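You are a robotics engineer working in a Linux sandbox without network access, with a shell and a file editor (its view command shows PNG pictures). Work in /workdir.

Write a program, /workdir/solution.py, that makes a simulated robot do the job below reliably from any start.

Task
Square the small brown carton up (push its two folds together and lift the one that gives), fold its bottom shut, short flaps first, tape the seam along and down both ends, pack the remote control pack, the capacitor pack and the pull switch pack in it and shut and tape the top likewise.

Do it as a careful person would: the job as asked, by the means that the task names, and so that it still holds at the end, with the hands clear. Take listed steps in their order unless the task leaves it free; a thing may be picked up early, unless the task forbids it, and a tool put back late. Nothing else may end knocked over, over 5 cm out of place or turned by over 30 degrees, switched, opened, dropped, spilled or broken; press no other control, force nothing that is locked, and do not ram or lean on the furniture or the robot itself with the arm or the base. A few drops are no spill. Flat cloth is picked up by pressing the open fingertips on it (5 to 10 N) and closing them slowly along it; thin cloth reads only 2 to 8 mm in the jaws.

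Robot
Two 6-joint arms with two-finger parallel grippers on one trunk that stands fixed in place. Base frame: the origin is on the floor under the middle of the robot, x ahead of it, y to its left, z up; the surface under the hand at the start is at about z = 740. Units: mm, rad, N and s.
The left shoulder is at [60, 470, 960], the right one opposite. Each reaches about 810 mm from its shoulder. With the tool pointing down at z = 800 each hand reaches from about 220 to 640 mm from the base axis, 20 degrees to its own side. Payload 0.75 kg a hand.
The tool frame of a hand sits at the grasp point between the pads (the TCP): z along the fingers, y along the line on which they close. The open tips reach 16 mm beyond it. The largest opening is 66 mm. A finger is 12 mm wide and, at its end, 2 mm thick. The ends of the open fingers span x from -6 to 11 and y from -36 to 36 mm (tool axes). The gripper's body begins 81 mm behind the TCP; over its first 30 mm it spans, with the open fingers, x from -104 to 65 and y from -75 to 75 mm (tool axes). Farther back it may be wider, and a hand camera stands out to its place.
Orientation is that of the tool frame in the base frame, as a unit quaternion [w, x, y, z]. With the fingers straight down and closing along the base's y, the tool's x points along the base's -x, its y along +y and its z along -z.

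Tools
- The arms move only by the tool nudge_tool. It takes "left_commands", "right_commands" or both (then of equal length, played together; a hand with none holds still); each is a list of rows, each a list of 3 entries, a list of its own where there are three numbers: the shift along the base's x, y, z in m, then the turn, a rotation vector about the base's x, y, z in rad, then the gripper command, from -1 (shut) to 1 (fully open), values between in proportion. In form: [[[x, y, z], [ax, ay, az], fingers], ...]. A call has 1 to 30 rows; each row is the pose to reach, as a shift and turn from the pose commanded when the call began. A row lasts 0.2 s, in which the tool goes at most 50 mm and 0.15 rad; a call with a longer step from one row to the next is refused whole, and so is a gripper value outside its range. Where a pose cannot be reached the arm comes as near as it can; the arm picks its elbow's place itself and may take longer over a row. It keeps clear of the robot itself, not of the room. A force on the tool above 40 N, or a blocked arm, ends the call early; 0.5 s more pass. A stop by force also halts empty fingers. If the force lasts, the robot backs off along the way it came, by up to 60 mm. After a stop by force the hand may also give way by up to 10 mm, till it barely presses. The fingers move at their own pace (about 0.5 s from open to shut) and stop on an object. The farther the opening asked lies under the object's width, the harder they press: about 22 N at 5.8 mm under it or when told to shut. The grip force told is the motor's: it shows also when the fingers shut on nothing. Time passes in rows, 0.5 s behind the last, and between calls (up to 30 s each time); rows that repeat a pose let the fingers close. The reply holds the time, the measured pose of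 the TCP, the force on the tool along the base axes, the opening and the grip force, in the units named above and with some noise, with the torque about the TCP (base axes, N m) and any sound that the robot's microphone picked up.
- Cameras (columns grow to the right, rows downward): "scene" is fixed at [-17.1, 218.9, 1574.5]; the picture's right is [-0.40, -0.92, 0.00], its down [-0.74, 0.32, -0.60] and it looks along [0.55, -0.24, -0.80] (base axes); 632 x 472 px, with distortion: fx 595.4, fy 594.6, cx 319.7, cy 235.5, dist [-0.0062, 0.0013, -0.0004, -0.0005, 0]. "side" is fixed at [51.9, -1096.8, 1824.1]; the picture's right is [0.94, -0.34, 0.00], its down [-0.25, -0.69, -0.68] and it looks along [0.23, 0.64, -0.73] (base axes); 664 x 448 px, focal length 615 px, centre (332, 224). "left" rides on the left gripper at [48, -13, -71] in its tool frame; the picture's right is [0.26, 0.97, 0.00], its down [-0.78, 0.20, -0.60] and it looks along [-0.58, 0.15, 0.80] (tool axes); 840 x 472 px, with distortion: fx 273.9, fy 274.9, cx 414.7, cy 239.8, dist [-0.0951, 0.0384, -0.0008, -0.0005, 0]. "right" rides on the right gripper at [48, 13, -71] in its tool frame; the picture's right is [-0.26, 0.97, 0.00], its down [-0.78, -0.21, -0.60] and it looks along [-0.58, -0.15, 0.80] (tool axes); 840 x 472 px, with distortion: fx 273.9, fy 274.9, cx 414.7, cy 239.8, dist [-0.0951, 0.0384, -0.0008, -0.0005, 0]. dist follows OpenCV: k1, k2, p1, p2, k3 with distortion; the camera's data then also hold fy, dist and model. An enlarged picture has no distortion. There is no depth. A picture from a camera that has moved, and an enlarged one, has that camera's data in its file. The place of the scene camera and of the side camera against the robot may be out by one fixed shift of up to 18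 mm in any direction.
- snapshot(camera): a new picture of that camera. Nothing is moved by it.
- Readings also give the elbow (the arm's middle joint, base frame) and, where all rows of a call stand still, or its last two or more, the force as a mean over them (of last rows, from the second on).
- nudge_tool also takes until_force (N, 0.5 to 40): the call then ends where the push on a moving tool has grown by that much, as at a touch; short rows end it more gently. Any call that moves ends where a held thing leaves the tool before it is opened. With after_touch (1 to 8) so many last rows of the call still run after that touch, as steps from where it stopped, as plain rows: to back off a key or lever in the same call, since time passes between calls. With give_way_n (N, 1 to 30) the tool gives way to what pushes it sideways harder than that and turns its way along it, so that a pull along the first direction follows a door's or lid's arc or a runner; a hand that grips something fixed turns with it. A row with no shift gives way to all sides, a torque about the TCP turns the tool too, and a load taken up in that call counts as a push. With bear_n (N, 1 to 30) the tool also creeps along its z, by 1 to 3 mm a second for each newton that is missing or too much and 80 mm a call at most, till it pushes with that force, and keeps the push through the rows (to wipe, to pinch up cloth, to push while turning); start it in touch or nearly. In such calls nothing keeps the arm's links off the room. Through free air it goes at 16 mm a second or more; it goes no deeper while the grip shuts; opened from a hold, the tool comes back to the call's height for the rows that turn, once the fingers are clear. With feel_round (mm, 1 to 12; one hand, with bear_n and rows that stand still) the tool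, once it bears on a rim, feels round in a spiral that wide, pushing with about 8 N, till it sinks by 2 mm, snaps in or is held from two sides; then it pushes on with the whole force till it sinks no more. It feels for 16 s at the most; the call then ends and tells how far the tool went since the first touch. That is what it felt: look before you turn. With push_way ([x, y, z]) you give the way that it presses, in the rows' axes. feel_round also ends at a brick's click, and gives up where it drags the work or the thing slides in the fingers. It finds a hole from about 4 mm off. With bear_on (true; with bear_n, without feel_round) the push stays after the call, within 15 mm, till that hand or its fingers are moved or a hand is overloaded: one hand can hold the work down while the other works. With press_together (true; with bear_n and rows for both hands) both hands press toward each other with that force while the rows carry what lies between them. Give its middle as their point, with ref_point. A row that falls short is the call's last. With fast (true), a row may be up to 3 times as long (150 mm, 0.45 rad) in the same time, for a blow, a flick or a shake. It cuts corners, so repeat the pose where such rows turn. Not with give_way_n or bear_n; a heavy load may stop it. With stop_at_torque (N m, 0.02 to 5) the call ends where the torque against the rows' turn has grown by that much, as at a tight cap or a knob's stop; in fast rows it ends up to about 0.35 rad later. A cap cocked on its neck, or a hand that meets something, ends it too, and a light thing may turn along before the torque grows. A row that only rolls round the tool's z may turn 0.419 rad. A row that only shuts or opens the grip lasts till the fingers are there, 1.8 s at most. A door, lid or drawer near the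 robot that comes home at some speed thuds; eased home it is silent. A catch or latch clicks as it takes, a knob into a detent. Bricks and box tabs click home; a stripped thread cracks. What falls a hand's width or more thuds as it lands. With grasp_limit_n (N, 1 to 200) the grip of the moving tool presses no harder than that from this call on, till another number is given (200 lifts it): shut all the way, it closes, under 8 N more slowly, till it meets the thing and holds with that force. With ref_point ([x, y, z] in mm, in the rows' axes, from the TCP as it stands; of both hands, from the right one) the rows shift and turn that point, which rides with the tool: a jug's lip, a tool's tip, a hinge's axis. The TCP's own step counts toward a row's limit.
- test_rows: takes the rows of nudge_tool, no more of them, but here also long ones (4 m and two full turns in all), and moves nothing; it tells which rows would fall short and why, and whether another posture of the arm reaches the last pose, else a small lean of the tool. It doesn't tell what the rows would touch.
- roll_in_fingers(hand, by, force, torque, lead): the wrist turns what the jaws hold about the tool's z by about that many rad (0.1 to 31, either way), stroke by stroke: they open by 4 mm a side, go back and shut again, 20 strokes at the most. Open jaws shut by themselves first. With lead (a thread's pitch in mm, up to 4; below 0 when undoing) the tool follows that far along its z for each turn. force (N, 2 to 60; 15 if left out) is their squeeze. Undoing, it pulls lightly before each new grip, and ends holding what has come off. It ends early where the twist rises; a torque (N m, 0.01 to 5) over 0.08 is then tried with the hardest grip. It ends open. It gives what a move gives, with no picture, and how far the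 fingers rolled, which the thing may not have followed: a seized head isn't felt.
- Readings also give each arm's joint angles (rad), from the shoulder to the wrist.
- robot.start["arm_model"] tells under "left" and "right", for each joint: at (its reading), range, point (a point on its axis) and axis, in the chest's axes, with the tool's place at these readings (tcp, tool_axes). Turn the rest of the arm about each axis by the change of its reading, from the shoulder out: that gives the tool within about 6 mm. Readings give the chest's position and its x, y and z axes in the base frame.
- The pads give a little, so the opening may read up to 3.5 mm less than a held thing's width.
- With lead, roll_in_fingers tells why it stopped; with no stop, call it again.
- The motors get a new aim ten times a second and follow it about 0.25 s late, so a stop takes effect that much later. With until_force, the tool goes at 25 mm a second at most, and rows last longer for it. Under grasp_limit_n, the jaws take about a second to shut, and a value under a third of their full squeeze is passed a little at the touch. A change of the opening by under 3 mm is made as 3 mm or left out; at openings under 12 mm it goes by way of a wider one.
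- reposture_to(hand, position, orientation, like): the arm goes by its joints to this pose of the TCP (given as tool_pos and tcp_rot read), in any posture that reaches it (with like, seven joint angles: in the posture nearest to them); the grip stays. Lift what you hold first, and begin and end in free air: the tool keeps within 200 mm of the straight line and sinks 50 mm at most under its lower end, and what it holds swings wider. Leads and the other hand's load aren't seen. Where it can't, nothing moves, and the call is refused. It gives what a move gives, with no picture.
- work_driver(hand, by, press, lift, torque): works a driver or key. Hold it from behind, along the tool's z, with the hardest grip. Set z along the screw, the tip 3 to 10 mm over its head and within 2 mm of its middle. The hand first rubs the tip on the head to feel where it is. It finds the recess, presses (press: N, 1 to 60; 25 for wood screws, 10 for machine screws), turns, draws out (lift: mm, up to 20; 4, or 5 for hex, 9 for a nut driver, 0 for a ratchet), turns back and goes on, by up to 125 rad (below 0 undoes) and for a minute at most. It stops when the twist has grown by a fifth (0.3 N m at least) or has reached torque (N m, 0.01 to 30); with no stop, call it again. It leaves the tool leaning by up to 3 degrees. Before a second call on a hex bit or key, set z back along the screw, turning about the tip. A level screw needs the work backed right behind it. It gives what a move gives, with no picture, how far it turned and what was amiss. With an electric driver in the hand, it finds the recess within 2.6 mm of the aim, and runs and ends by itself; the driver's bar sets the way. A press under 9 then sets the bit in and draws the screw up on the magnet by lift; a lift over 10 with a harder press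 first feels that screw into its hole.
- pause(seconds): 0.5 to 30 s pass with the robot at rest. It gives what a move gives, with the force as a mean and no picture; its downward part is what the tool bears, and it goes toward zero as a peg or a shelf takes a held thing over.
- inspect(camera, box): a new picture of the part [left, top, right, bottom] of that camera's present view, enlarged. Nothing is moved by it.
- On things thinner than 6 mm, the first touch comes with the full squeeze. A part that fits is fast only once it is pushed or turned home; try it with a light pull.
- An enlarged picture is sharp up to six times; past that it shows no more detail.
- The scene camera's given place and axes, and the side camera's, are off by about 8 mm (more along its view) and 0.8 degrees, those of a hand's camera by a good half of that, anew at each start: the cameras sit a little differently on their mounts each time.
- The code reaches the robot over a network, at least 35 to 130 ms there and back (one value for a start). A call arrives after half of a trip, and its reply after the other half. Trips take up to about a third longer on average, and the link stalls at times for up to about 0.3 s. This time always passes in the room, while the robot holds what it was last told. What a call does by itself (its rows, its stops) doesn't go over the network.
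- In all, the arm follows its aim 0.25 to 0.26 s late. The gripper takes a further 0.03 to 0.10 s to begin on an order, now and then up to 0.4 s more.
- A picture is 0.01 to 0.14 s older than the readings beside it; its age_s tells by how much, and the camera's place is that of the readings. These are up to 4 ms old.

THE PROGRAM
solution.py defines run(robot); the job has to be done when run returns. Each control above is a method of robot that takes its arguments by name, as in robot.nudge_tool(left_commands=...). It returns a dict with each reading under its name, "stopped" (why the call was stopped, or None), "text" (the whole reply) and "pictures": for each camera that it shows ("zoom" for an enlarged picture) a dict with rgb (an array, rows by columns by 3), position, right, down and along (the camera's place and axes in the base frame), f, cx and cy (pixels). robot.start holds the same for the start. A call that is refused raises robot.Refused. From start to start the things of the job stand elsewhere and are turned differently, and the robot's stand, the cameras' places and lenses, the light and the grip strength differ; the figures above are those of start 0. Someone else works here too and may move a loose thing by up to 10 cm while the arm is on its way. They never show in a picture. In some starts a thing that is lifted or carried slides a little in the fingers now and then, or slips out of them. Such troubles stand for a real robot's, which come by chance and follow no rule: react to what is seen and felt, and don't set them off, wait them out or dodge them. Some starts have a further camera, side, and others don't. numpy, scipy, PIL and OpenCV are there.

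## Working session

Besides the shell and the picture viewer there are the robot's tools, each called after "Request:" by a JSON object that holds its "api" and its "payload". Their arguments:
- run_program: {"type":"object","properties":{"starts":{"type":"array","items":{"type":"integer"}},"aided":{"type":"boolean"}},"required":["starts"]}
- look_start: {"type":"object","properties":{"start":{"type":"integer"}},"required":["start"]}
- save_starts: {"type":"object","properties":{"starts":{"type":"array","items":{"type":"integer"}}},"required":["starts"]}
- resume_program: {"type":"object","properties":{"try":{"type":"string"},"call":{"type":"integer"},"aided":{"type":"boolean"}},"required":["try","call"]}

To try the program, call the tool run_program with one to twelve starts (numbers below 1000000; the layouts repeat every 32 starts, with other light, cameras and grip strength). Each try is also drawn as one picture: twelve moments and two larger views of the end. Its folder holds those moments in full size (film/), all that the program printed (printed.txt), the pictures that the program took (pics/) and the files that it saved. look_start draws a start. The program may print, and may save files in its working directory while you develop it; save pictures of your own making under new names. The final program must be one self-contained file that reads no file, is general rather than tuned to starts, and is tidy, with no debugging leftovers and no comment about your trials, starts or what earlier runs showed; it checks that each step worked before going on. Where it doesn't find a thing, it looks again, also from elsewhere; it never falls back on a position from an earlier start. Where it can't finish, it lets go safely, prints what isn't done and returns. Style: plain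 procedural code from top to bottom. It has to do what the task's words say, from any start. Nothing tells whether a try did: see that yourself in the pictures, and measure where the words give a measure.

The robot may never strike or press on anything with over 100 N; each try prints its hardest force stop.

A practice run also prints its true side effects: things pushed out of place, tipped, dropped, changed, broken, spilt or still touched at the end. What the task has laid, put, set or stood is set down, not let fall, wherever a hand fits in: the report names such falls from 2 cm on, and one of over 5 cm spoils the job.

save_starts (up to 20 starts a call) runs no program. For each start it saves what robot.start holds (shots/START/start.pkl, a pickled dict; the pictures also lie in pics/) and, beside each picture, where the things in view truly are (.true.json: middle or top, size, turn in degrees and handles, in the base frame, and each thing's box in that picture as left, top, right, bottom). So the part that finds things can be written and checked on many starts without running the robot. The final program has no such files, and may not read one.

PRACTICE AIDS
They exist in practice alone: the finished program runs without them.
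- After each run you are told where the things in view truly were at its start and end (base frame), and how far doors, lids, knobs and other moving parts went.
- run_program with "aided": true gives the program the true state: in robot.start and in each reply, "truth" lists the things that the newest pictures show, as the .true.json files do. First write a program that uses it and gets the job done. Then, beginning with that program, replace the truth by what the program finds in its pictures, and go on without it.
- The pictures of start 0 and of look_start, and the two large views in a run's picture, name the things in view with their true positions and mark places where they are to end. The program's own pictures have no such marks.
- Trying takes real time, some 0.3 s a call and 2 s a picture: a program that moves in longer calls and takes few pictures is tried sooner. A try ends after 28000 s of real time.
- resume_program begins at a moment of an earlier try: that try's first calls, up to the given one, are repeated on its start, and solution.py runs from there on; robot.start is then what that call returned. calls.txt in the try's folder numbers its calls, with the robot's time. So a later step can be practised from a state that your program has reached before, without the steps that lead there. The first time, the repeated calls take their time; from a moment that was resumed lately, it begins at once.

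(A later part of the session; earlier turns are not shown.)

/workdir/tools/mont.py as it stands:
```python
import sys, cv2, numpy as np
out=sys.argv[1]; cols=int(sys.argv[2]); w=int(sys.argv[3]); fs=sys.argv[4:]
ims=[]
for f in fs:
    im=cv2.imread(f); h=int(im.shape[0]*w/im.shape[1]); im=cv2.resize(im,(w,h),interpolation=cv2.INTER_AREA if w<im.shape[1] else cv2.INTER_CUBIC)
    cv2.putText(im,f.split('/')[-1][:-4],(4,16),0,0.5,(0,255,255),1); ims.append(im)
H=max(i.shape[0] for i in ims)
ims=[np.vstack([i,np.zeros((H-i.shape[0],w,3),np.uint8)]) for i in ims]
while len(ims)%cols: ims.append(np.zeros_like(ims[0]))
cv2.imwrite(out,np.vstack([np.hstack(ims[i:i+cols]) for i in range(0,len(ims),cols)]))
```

Request:
{"api": "run_program", "payload": {"starts": [3,6,11,17,24], "aided": true}}

```text
start 3: the program ran to its end; ended at 64 s after 46 calls; force stops 0; side effects: none; picture: runs/065_start3/film.png
truly, at the start (base frame, mm): small brown carton middle [393.0, 56.0, 742.0], turned -94.0 degrees; remote control pack middle [608.0, -99.0, 755.0], turned -98.0 degrees; small brown carton inside top [348.0, 59.0, 818.0], turned -94.0 degrees; capacitor pack middle [630.0, -277.0, 759.0], turned -101.0 degrees; pull switch pack middle [512.0, -262.0, 757.0], turned -91.0 degrees; small brown carton left bottom flap middle [310.0, 97.0, 748.0], turned to 0.0 degrees (shut 90.0, open 0.0); small brown carton left wall middle [395.0, 91.0, 748.0], turned to 2.0 degrees (shut 90.0, open 0.0); small brown carton front bottom flap middle [304.0, 62.0, 742.0], turned to 0.0 degrees (shut 90.0, open 0.0); small brown carton left top flap middle [480.0, 85.0, 748.0], turned to 0.0 degrees (shut 90.0, open 0.0); small brown carton front top flap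 middle [481.0, 50.0, 742.0], turned to 0.0 degrees (shut 90.0, open 0.0); small brown carton back bottom flap middle [294.0, -87.0, 751.0], turned to 0.0 degrees (shut 90.0, open 0.0); small brown carton back wall middle [382.0, -94.0, 751.0], turned to 178.0 degrees (shut 90.0, open 0.0); small brown carton right bottom flap middle [295.0, -123.0, 744.0], turned to -0.0 degrees (shut 90.0, open 0.0); small brown carton right wall middle [380.0, -129.0, 744.0], turned to 2.0 degrees (shut 90.0, open 0.0); small brown carton back top flap middle [471.0, -100.0, 751.0], turned to 0.0 degrees (shut 90.0, open 0.0); red tape gun middle [452.0, 317.0, 769.0], turned -1.0 degrees
truly, at the end (base frame, mm): remote control pack middle [608.0, -99.0, 755.0], turned -98.0 degrees; small brown carton inside top [348.0, 59.0, 818.0], turned -94.0 degrees; capacitor pack middle [630.0, -277.0, 759.0], turned -101.0 degrees; pull switch pack middle [512.0, -262.0, 757.0], turned -91.0 degrees; red tape gun middle [452.0, 317.0, 769.0], turned -1.0 degrees; teal t-shirt middle [479.0, 680.0, 762.0], its own corners (two of the hem, then the upper outer ends) [[429.0, 657.0, 743.0], [483.0, 686.0, 742.0], [512.0, 618.0, 741.0], [436.0, 795.0, 741.0]], the middle of its top edge [525.0, 715.0, 742.0], 22% lying open; small brown carton right bottom flap middle [295.0, -123.0, 744.0], turned to -0.0 degrees (shut 90.0, open 0.0); small brown carton right wall middle [380.0, -129.0, 744.0], turned to 2.0 degrees (shut 90.0, open 0.0); small brown carton left bottom flap middle [310.0, 97.0, 748.0], turned to 0.0 degrees (shut 90.0, open 0.0); small brown carton back bottom flap middle [294.0, -87.0, 751.0], turned to 0.0 degrees (shut 90.0, open 0.0); small brown carton right top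 flap middle [465.0, -134.0, 744.0], turned to -0.0 degrees (shut 90.0, open 0.0)
truly, parts that move: small brown carton left bottom flap turns from 90 (shut) to 0 (open) degrees: 0 at the start, 0 to 0 on the way, 0 at the end; small brown carton left wall turns from 90 (shut) to 0 (open) degrees: 2 at the start, 2 to 2 on the way, 2 at the end; small brown carton front bottom flap turns from 90 (shut) to 0 (open) degrees: 0 at the start, 0 to 0 on the way, 0 at the end; small brown carton left top flap turns from 90 (shut) to 0 (open) degrees: 0 at the start, 0 to 0 on the way, 0 at the end; small brown carton front top flap turns from 90 (shut) to 0 (open) degrees: 0 at the start, 0 to 0 on the way, 0 at the end; small brown carton back bottom flap turns from 90 (shut) to 0 (open) degrees: 0 at the start, 0 to 0 on the way, 0 at the end; small brown carton back wall turns from 90 (shut) to 0 (open) degrees: 178 at the start, 178 to 178 on the way, 178 at the end; small brown carton right bottom flap turns from 90 (shut) to 0 (open) degrees: -0 at the start, -0 to -0 on the way, -0 at the end

start 6: the program crashed; ended at 8 s after 8 calls; force stops 0; side effects: none; picture: runs/065_start6/film.png
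truly, at the start (base frame, mm): small brown carton middle [320.0, 8.0, 742.0], turned -109.0 degrees; remote control pack middle [526.0, -18.0, 755.0], turned -98.0 degrees; small brown carton inside top [277.0, 22.0, 818.0], turned -109.0 degrees; capacitor pack middle [533.0, -184.0, 759.0], turned -85.0 degrees; pull switch pack middle [440.0, -215.0, 757.0], turned -111.0 degrees; small brown carton left wall middle [331.0, 42.0, 748.0], turned to 2.0 degrees (shut 90.0, open 0.0); small brown carton left top flap middle [411.0, 15.0, 748.0], turned to 0.0 degrees (shut 90.0, open 0.0); small brown carton back top flap middle [356.0, -162.0, 751.0], turned to 0.0 degrees (shut 90.0, open 0.0); small brown carton right top flap middle [341.0, -194.0, 744.0], turned to -0.0 degrees (shut 90.0, open 0.0); small brown carton left bottom flap middle [250.0, 69.0, 748.0], turned to 0.0 degrees (shut 90.0, open 0.0); small brown carton front top flap middle [404.0, -20.0, 742.0], turned to 0.0 degrees (shut 90.0, open 0.0); small brown carton back wall middle [272.0, -134.0, 751.0], turned to 178.0 degrees (shut 90.0, open 0.0); red tape gun middle [356.0, 355.0, 769.0], turned 2.0 degrees; small brown carton front bottom flap middle [235.0, 37.0, 742.0], turned to 0.0 degrees (shut 90.0, open 0.0); small brown carton back bottom flap middle [188.0, -106.0, 751.0], turned to 0.0 degrees (shut 90.0, open 0.0); carton leaflet middle [701.0, 25.0, 873.0], turned -97.0 degrees
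truly, at the end (base frame, mm): small brown carton middle [320.0, 8.0, 742.0], turned -109.0 degrees; remote control pack middle [526.0, -18.0, 755.0], turned -98.0 degrees; small brown carton inside top [277.0, 22.0, 818.0], turned -109.0 degrees; capacitor pack middle [533.0, -184.0, 759.0], turned -85.0 degrees; pull switch pack middle [440.0, -215.0, 757.0], turned -111.0 degrees; red tape gun middle [356.0, 355.0, 769.0], turned 2.0 degrees; small brown carton right top flap middle [341.0, -194.0, 744.0], turned to -0.0 degrees (shut 90.0, open 0.0); blue plug middle [554.0, -458.0, 746.0], turned 179.0 degrees; small brown carton right wall middle [261.0, -167.0, 744.0], turned to 2.0 degrees (shut 90.0, open 0.0); small brown carton back top flap middle [356.0, -162.0, 751.0], turned to 0.0 degrees (shut 90.0, open 0.0); green plug middle [590.0, -458.0, 746.0], turned 179.0 degrees; small brown carton back wall middle [272.0, -134.0, 751.0], turned to 178.0 degrees (shut 90.0, open 0.0); teal t-shirt middle [380.0, 730.0, 762.0], its own corners (two of the hem, then the upper outer ends) [[329.0, 707.0, 743.0], [384.0, 736.0, 742.0], [412.0, 668.0, 741.0], [336.0, 845.0, 741.0]], the middle of its top edge [425.0, 765.0, 742.0], 22% lying open; red plug middle [626.0, -458.0, 746.0], turned 179.0 degrees; small brown carton back bottom flap middle [188.0, -106.0, 751.0], turned to 0.0 degrees (shut 90.0, open 0.0)
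truly, parts that move: small brown carton left wall turns from 90 (shut) to 0 (open) degrees: 2 at the start, 2 to 2 on the way, 2 at the end; small brown carton left top flap turns from 90 (shut) to 0 (open) degrees: 0 at the start, 0 to 0 on the way, 0 at the end; small brown carton back top flap turns from 90 (shut) to 0 (open) degrees: 0 at the start, 0 to 0 on the way, 0 at the end; small brown carton right top flap turns from 90 (shut) to 0 (open) degrees: -0 at the start, -0 to -0 on the way, -0 at the end; small brown carton left bottom flap turns from 90 (shut) to 0 (open) degrees: 0 at the start, 0 to 0 on the way, 0 at the end; small brown carton front top flap turns from 90 (shut) to 0 (open) degrees: 0 at the start, 0 to 0 on the way, 0 at the end; small brown carton back wall turns from 90 (shut) to 0 (open) degrees: 178 at the start, 178 to 178 on the way, 178 at the end; small brown carton front bottom flap turns from 90 (shut) to 0 (open) degrees: 0 at the start, 0 to 0 on the way, 0 at the end
Traceback (most recent call last):
  File "solution.py", line 383, in run
    cen = (V(*T['c left wall']['centre']) + V(*T['c right wall']['centre'])) / 2
                                               ~^^^^^^^^^^^^^^^^
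KeyError: 'c right wall'

start 11: the program crashed; ended at 7 s after 8 calls; force stops 0; side effects: none; picture: runs/065_start11/film.png
truly, at the start (base frame, mm): small brown carton middle [413.0, 215.0, 742.0], turned -91.0 degrees; remote control pack middle [607.0, 70.0, 755.0], turned -99.0 degrees; small brown carton inside top [369.0, 216.0, 818.0], turned -91.0 degrees; capacitor pack middle [608.0, -130.0, 759.0], turned -96.0 degrees; pull switch pack middle [509.0, -156.0, 757.0], turned -96.0 degrees; red tape gun middle [456.0, 459.0, 769.0], turned 9.0 degrees; small brown carton left top flap middle [499.0, 248.0, 748.0], turned to 0.0 degrees (shut 90.0, open 0.0); small brown carton left wall middle [414.0, 250.0, 748.0], turned to 2.0 degrees (shut 90.0, open 0.0); small brown carton front top flap middle [502.0, 213.0, 742.0], turned to 0.0 degrees (shut 90.0, open 0.0); small brown carton left bottom flap middle [329.0, 252.0, 748.0], turned to 0.0 degrees (shut 90.0, open 0.0); small brown carton front bottom flap middle [324.0, 217.0, 742.0], turned to 0.0 degrees (shut 90.0, open 0.0); small brown carton back wall middle [410.0, 65.0, 751.0], turned to 178.0 degrees (shut 90.0, open 0.0); small brown carton back top flap middle [499.0, 63.0, 751.0], turned to 0.0 degrees (shut 90.0, open 0.0); small brown carton back bottom flap middle [321.0, 67.0, 751.0], turned to 0.0 degrees (shut 90.0, open 0.0); carton leaflet middle [784.0, 137.0, 873.0], turned -86.0 degrees; small brown carton right top flap middle [494.0, 28.0, 744.0], turned to -0.0 degrees (shut 90.0, open 0.0)
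truly, at the end (base frame, mm): small brown carton middle [413.0, 215.0, 742.0], turned -91.0 degrees; remote control pack middle [607.0, 70.0, 755.0], turned -99.0 degrees; small brown carton inside top [369.0, 216.0, 818.0], turned -91.0 degrees; capacitor pack middle [608.0, -130.0, 759.0], turned -96.0 degrees; pull switch pack middle [509.0, -156.0, 757.0], turned -96.0 degrees; red tape gun middle [456.0, 459.0, 769.0], turned 9.0 degrees; small brown carton left bottom flap middle [329.0, 252.0, 748.0], turned to 0.0 degrees (shut 90.0, open 0.0); small brown carton left wall middle [414.0, 250.0, 748.0], turned to 2.0 degrees (shut 90.0, open 0.0); small brown carton front bottom flap middle [324.0, 217.0, 742.0], turned to 0.0 degrees (shut 90.0, open 0.0); small brown carton left top flap middle [499.0, 248.0, 748.0], turned to 0.0 degrees (shut 90.0, open 0.0); small brown carton front top flap middle [502.0, 213.0, 742.0], turned to 0.0 degrees (shut 90.0, open 0.0)
truly, parts that move: small brown carton left top flap turns from 90 (shut) to 0 (open) degrees: 0 at the start, 0 to 0 on the way, 0 at the end; small brown carton left wall turns from 90 (shut) to 0 (open) degrees: 2 at the start, 2 to 2 on the way, 2 at the end; small brown carton front top flap turns from 90 (shut) to 0 (open) degrees: 0 at the start, 0 to 0 on the way, 0 at the end; small brown carton left bottom flap turns from 90 (shut) to 0 (open) degrees: 0 at the start, 0 to 0 on the way, 0 at the end; small brown carton front bottom flap turns from 90 (shut) to 0 (open) degrees: 0 at the start, 0 to 0 on the way, 0 at the end; small brown carton back wall turns from 90 (shut) to 0 (open) degrees: 178 at the start, 178 to 178 on the way, 178 at the end; small brown carton back top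 flap turns from 90 (shut) to 0 (open) degrees: 0 at the start, 0 to 0 on the way, 0 at the end; small brown carton back bottom flap turns from 90 (shut) to 0 (open) degrees: 0 at the start, 0 to 0 on the way, 0 at the end
Traceback (most recent call last):
  File "solution.py", line 383, in run
    cen = (V(*T['c left wall']['centre']) + V(*T['c right wall']['centre'])) / 2
                                               ~^^^^^^^^^^^^^^^^
KeyError: 'c right wall'

start 17: the program ran to its end; ended at 65 s after 46 calls; force stops 0; side effects: none; picture: runs/065_start17/film.png
truly, at the start (base frame, mm): remote control pack middle [599.0, -56.0, 755.0], turned -77.0 degrees; small brown carton inside top [363.0, 139.0, 818.0], turned -110.0 degrees; capacitor pack middle [602.0, -240.0, 759.0], turned -60.0 degrees; pull switch pack middle [476.0, -211.0, 757.0], turned -94.0 degrees; small brown carton left bottom flap middle [337.0, 186.0, 748.0], turned to 0.0 degrees (shut 90.0, open 0.0); small brown carton front bottom flap middle [321.0, 154.0, 742.0], turned to 0.0 degrees (shut 90.0, open 0.0); small brown carton left wall middle [417.0, 157.0, 748.0], turned to 2.0 degrees (shut 90.0, open 0.0); small brown carton back bottom flap middle [270.0, 13.0, 751.0], turned to 0.0 degrees (shut 90.0, open 0.0); small brown carton back wall middle [354.0, -17.0, 751.0], turned to 178.0 degrees (shut 90.0, open 0.0); small brown carton left top flap middle [497.0, 128.0, 748.0], turned to 0.0 degrees (shut 90.0, open 0.0); small brown carton front top flap middle [488.0, 94.0, 742.0], turned to 0.0 degrees (shut 90.0, open 0.0); small brown carton right bottom flap middle [262.0, -21.0, 744.0], turned to -0.0 degrees (shut 90.0, open 0.0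); small brown carton right wall middle [342.0, -50.0, 744.0], turned to 2.0 degrees (shut 90.0, open 0.0); small brown carton back top flap middle [437.0, -47.0, 751.0], turned to 0.0 degrees (shut 90.0, open 0.0); small brown carton right top flap middle [421.0, -79.0, 744.0], turned to -0.0 degrees (shut 90.0, open 0.0); red tape gun middle [421.0, 384.0, 769.0], turned 14.0 degrees
truly, at the end (base frame, mm): remote control pack middle [599.0, -56.0, 755.0], turned -77.0 degrees; small brown carton inside top [363.0, 139.0, 818.0], turned -110.0 degrees; capacitor pack middle [602.0, -240.0, 759.0], turned -60.0 degrees; pull switch pack middle [476.0, -211.0, 757.0], turned -94.0 degrees; red tape gun middle [421.0, 384.0, 769.0], turned 14.0 degrees; small brown carton left bottom flap middle [337.0, 186.0, 748.0], turned to 0.0 degrees (shut 90.0, open 0.0); small brown carton front bottom flap middle [321.0, 154.0, 742.0], turned to 0.0 degrees (shut 90.0, open 0.0); small brown carton left wall middle [417.0, 157.0, 748.0], turned to 2.0 degrees (shut 90.0, open 0.0); blue plug middle [604.0, -458.0, 746.0], turned 179.0 degrees; teal t-shirt middle [430.0, 730.0, 762.0], its own corners (two of the hem, then the upper outer ends) [[379.0, 707.0, 743.0], [434.0, 736.0, 742.0], [462.0, 668.0, 741.0], [386.0, 845.0, 741.0]], the middle of its top edge [475.0, 765.0, 742.0], 22% lying open
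truly, parts that move: small brown carton left bottom flap turns from 90 (shut) to 0 (open) degrees: 0 at the start, 0 to 0 on the way, 0 at the end; small brown carton front bottom flap turns from 90 (shut) to 0 (open) degrees: 0 at the start, 0 to 0 on the way, 0 at the end; small brown carton left wall turns from 90 (shut) to 0 (open) degrees: 2 at the start, 2 to 2 on the way, 2 at the end; small brown carton back bottom flap turns from 90 (shut) to 0 (open) degrees: 0 at the start, 0 to 0 on the way, 0 at the end; small brown carton back wall turns from 90 (shut) to 0 (open) degrees: 178 at the start, 178 to 178 on the way, 178 at the end; small brown carton left top flap turns from 90 (shut) to 0 (open) degrees: 0 at the start, 0 to 0 on the way, 0 at the end; small brown carton front top flap turns from 90 (shut) to 0 (open) degrees: 0 at the start, 0 to 0 on the way, 0 at the end; small brown carton right bottom flap turns from 90 (shut) to 0 (open) degrees: -0 at the start, -0 to -0 on the way, -0 at the end

start 24: the program ran to its end; ended at 68 s after 46 calls; force stops 0; side effects: none; picture: runs/065_start24/film.png
truly, at the start (base frame, mm): small brown carton middle [378.0, 115.0, 742.0], turned -90.0 degrees; remote control pack middle [573.0, -40.0, 755.0], turned -91.0 degrees; small brown carton inside top [333.0, 115.0, 818.0], turned -90.0 degrees; capacitor pack middle [573.0, -215.0, 759.0], turned -88.0 degrees; pull switch pack middle [483.0, -225.0, 757.0], turned -91.0 degrees; small brown carton left bottom flap middle [293.0, 150.0, 748.0], turned to 0.0 degrees (shut 90.0, open 0.0); small brown carton left wall middle [378.0, 150.0, 748.0], turned to 2.0 degrees (shut 90.0, open 0.0); small brown carton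 front bottom flap middle [289.0, 115.0, 742.0], turned to 0.0 degrees (shut 90.0, open 0.0); small brown carton back bottom flap middle [289.0, -35.0, 751.0], turned to 0.0 degrees (shut 90.0, open 0.0); small brown carton right bottom flap middle [293.0, -70.0, 744.0], turned to -0.0 degrees (shut 90.0, open 0.0); small brown carton back wall middle [378.0, -35.0, 751.0], turned to 178.0 degrees (shut 90.0, open 0.0); small brown carton left top flap middle [463.0, 150.0, 748.0], turned to 0.0 degrees (shut 90.0, open 0.0); small brown carton right wall middle [378.0, -70.0, 744.0], turned to 2.0 degrees (shut 90.0, open 0.0); small brown carton front top flap middle [467.0, 115.0, 742.0], turned to 0.0 degrees (shut 90.0, open 0.0); small brown carton back top flap middle [467.0, -35.0, 751.0], turned to 0.0 degrees (shut 90.0, open 0.0); small brown carton right top flap middle [463.0, -70.0, 744.0], turned to -0.0 degrees (shut 90.0, open 0.0)
truly, at the end (base frame, mm): small brown carton middle [378.0, 115.0, 742.0], turned -90.0 degrees; remote control pack middle [573.0, -40.0, 755.0], turned -91.0 degrees; small brown carton inside top [333.0, 115.0, 818.0], turned -90.0 degrees; capacitor pack middle [573.0, -215.0, 759.0], turned -88.0 degrees; pull switch pack middle [483.0, -225.0, 757.0], turned -91.0 degrees; red tape gun middle [418.0, 355.0, 769.0], turned 10.0 degrees; small brown carton left bottom flap middle [293.0, 150.0, 748.0], turned to 0.0 degrees (shut 90.0, open 0.0); small brown carton left wall middle [378.0, 150.0, 748.0], turned to 2.0 degrees (shut 90.0, open 0.0); blue plug middle [604.0, -458.0, 746.0], turned 179.0 degrees; teal t-shirt middle [430.0, 730.0, 762.0], its own corners (two of the hem, then the upper outer ends) [[379.0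, 707.0, 743.0], [434.0, 736.0, 742.0], [462.0, 668.0, 741.0], [386.0, 845.0, 741.0]], the middle of its top edge [475.0, 765.0, 742.0], 22% lying open; small brown carton front bottom flap middle [289.0, 115.0, 742.0], turned to 0.0 degrees (shut 90.0, open 0.0); small brown carton left top flap middle [463.0, 150.0, 748.0], turned to 0.0 degrees (shut 90.0, open 0.0)
truly, parts that move: small brown carton left bottom flap turns from 90 (shut) to 0 (open) degrees: 0 at the start, 0 to 0 on the way, 0 at the end; small brown carton left wall turns from 90 (shut) to 0 (open) degrees: 2 at the start, 2 to 2 on the way, 2 at the end; small brown carton front bottom flap turns from 90 (shut) to 0 (open) degrees: 0 at the start, 0 to 0 on the way, 0 at the end; small brown carton back bottom flap turns from 90 (shut) to 0 (open) degrees: 0 at the start, 0 to 0 on the way, 0 at the end; small brown carton right bottom flap turns from 90 (shut) to 0 (open) degrees: -0 at the start, -0 to -0 on the way, -0 at the end; small brown carton back wall turns from 90 (shut) to 0 (open) degrees: 178 at the start, 178 to 178 on the way, 178 at the end; small brown carton left top flap turns from 90 (shut) to 0 (open) degrees: 0 at the start, 0 to 0 on the way, 0 at the end; small brown carton right wall turns from 90 (shut) to 0 (open) degrees: 2 at the start, 2 to 2 on the way, 2 at the end
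```

```bash
cd /workdir; tail -n 5 runs/065*/log.txt; python3 tools/mont.py view/a.png 4 500 $(ls runs/065_start17/pics/*.png | tail -20)
```

```text
==> runs/065_start11/log.txt <==

==> runs/065_start17/log.txt <==
MARK a call 46 t 65 real 65

==> runs/065_start24/log.txt <==
MARK a call 46 t 68 real 63

==> runs/065_start3/log.txt <==
MARK a call 46 t 64 real 59

==> runs/065_start6/log.txt <==
```

View /workdir/view/a.png

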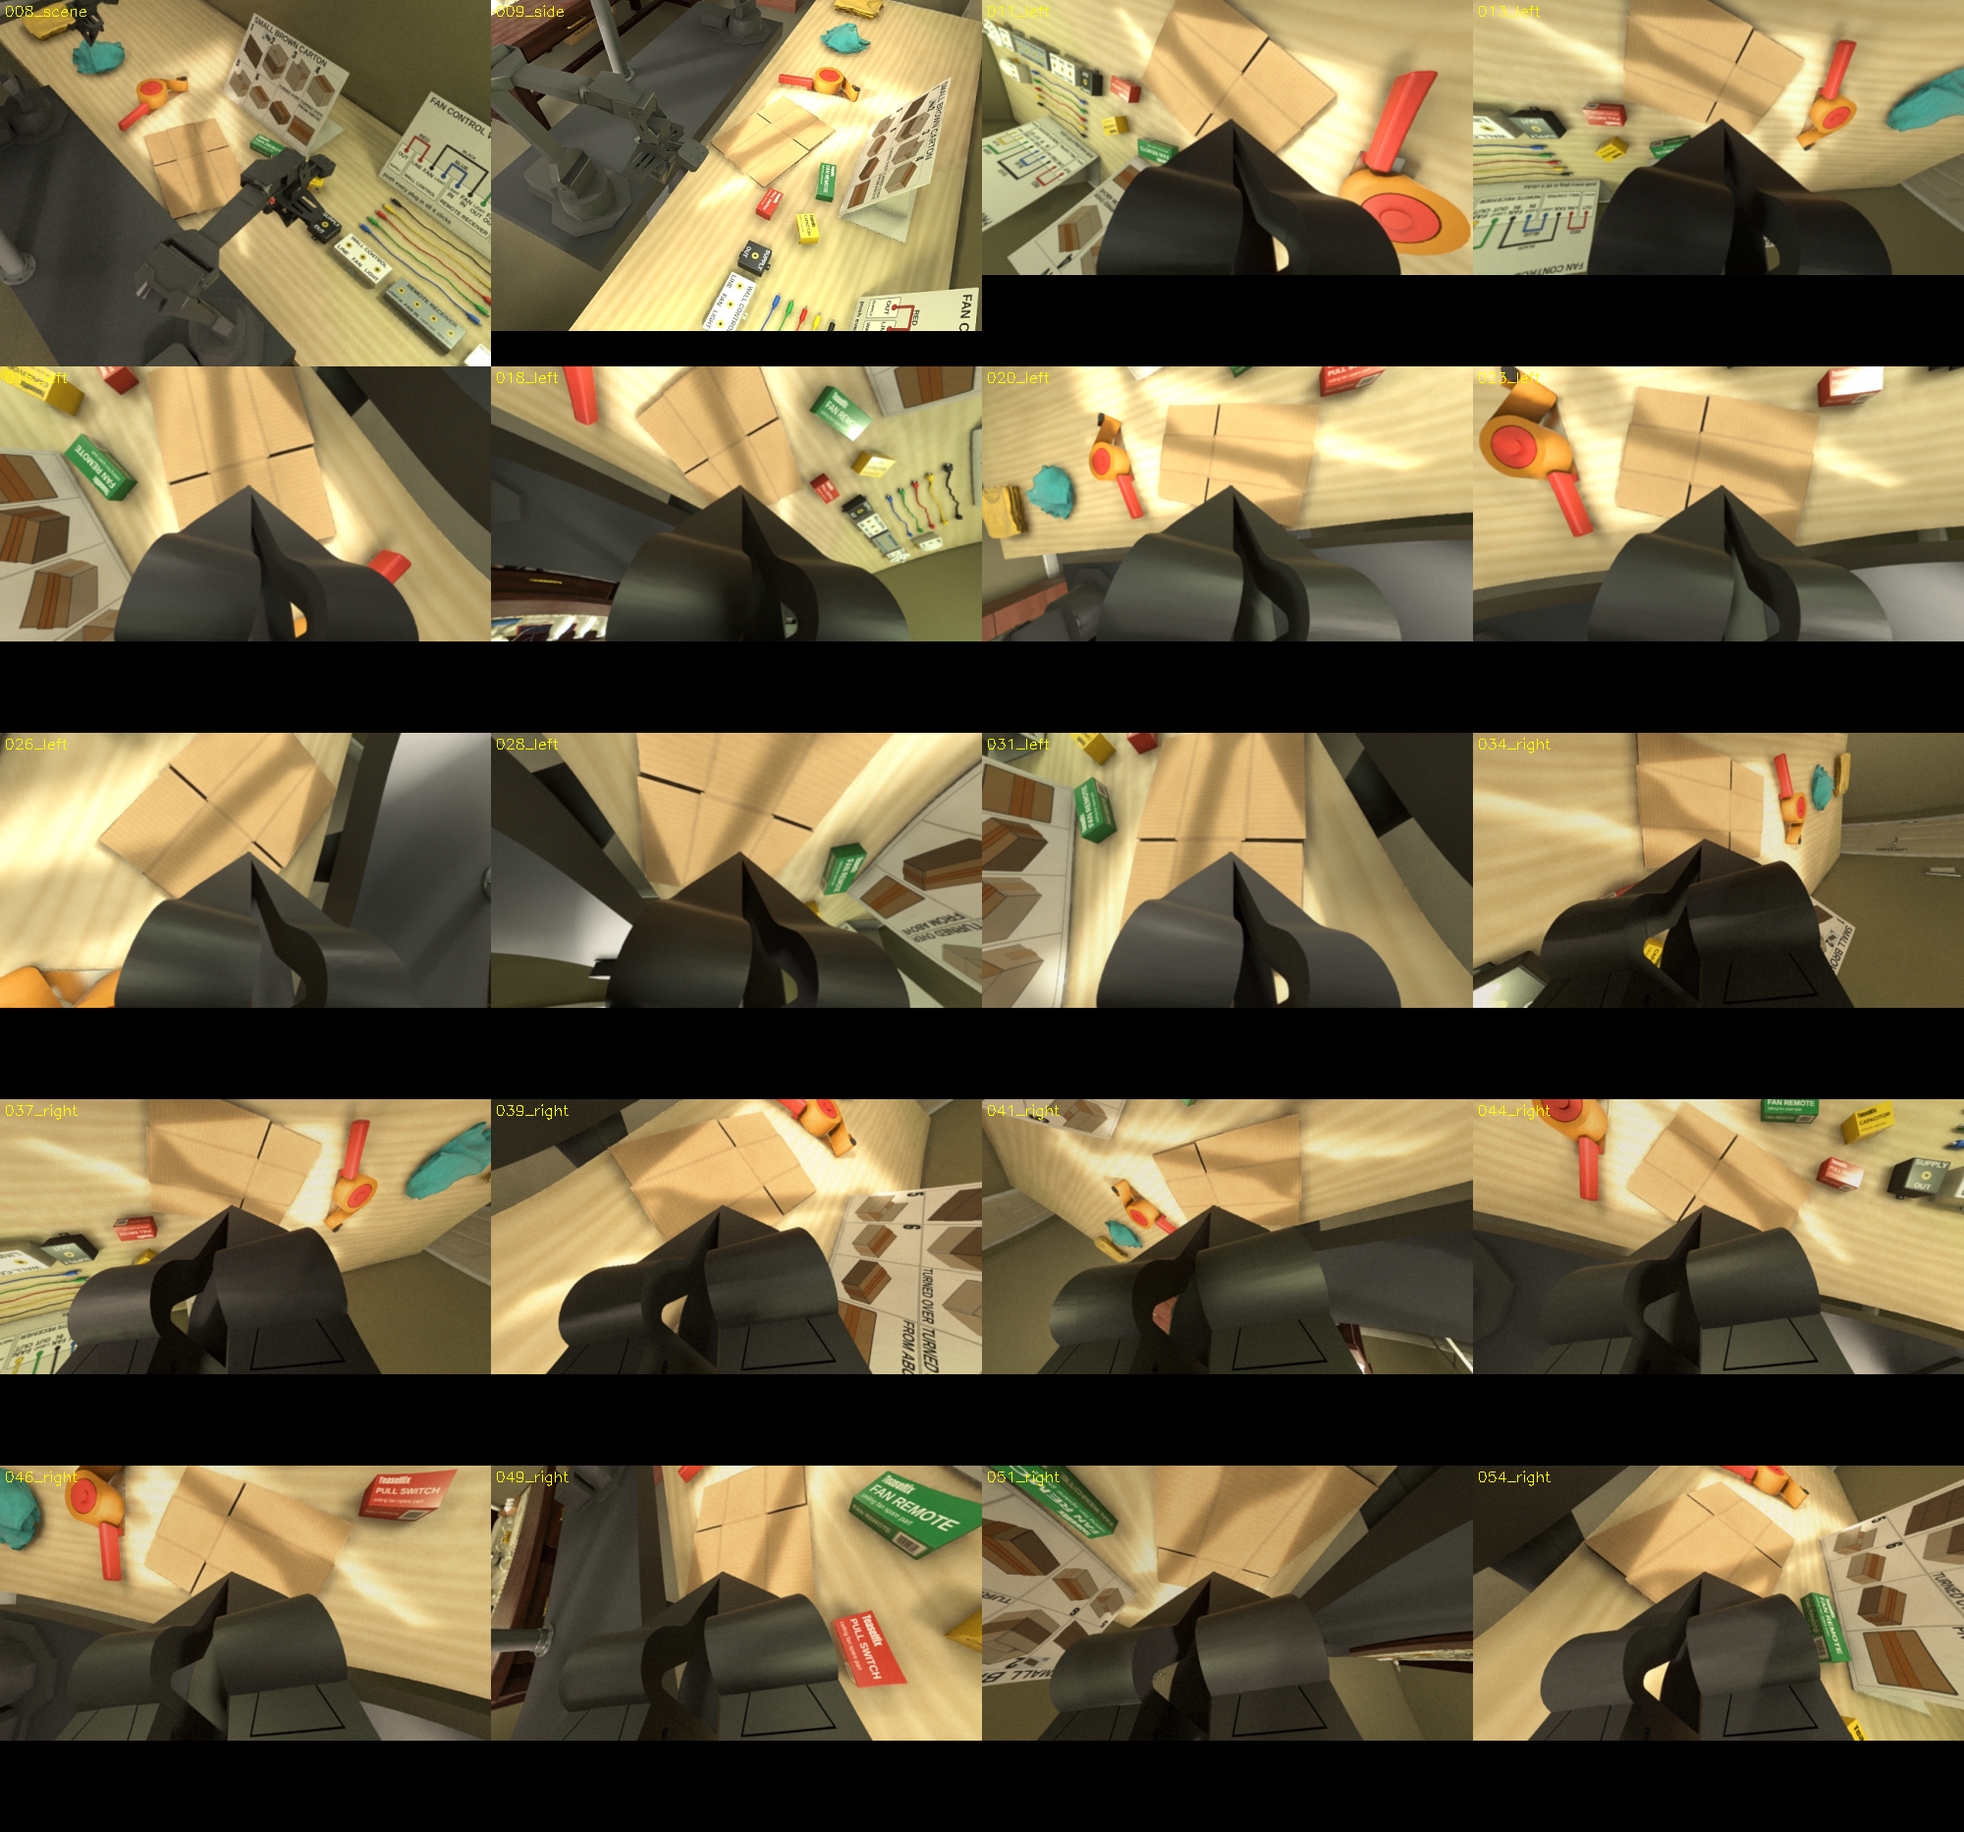

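```bash
cd /workdir; ls; ls src dev tools; wc -l src/*.py
```

```text
__pycache__
dev
pics
runs
shots
solution.py
src
start0
tools
view
dev:
boxlib.py
cam.py
e1.py
e10.py
e11.py
e12.py
e13.py
e14.py
e15.py
e16.py
e17.py
e18.py
e19.py
e2.py
e20.py
e21.py
e22.py
e23.py
e24.py
e25.py
e26.py
e27.py
e28.py
e29.py
e3.py
e30.py
e31.py
e32.py
e33.py
e34.py
e35.py
e36.py
e37.py
e38.py
e39.py
e3b.py
e4.py
e40.py
e41.py
e42.py
e5.py
e6.py
e7.py
e8.py
e9.py
fill.py
gunlib.py
kin.py
lib0.py
lib1.py
seal.py
steps.py
sysid.py
turn.py

src:
dev0.py
p1_base.py
x1.py

tools:
b.sh
body.py
dry.py
env.py
env2.py
last.sh
mk.sh
mont.py
res.sh
summ.py
   32 src/dev0.py
  339 src/p1_base.py
   20 src/x1.py
  391 total
```

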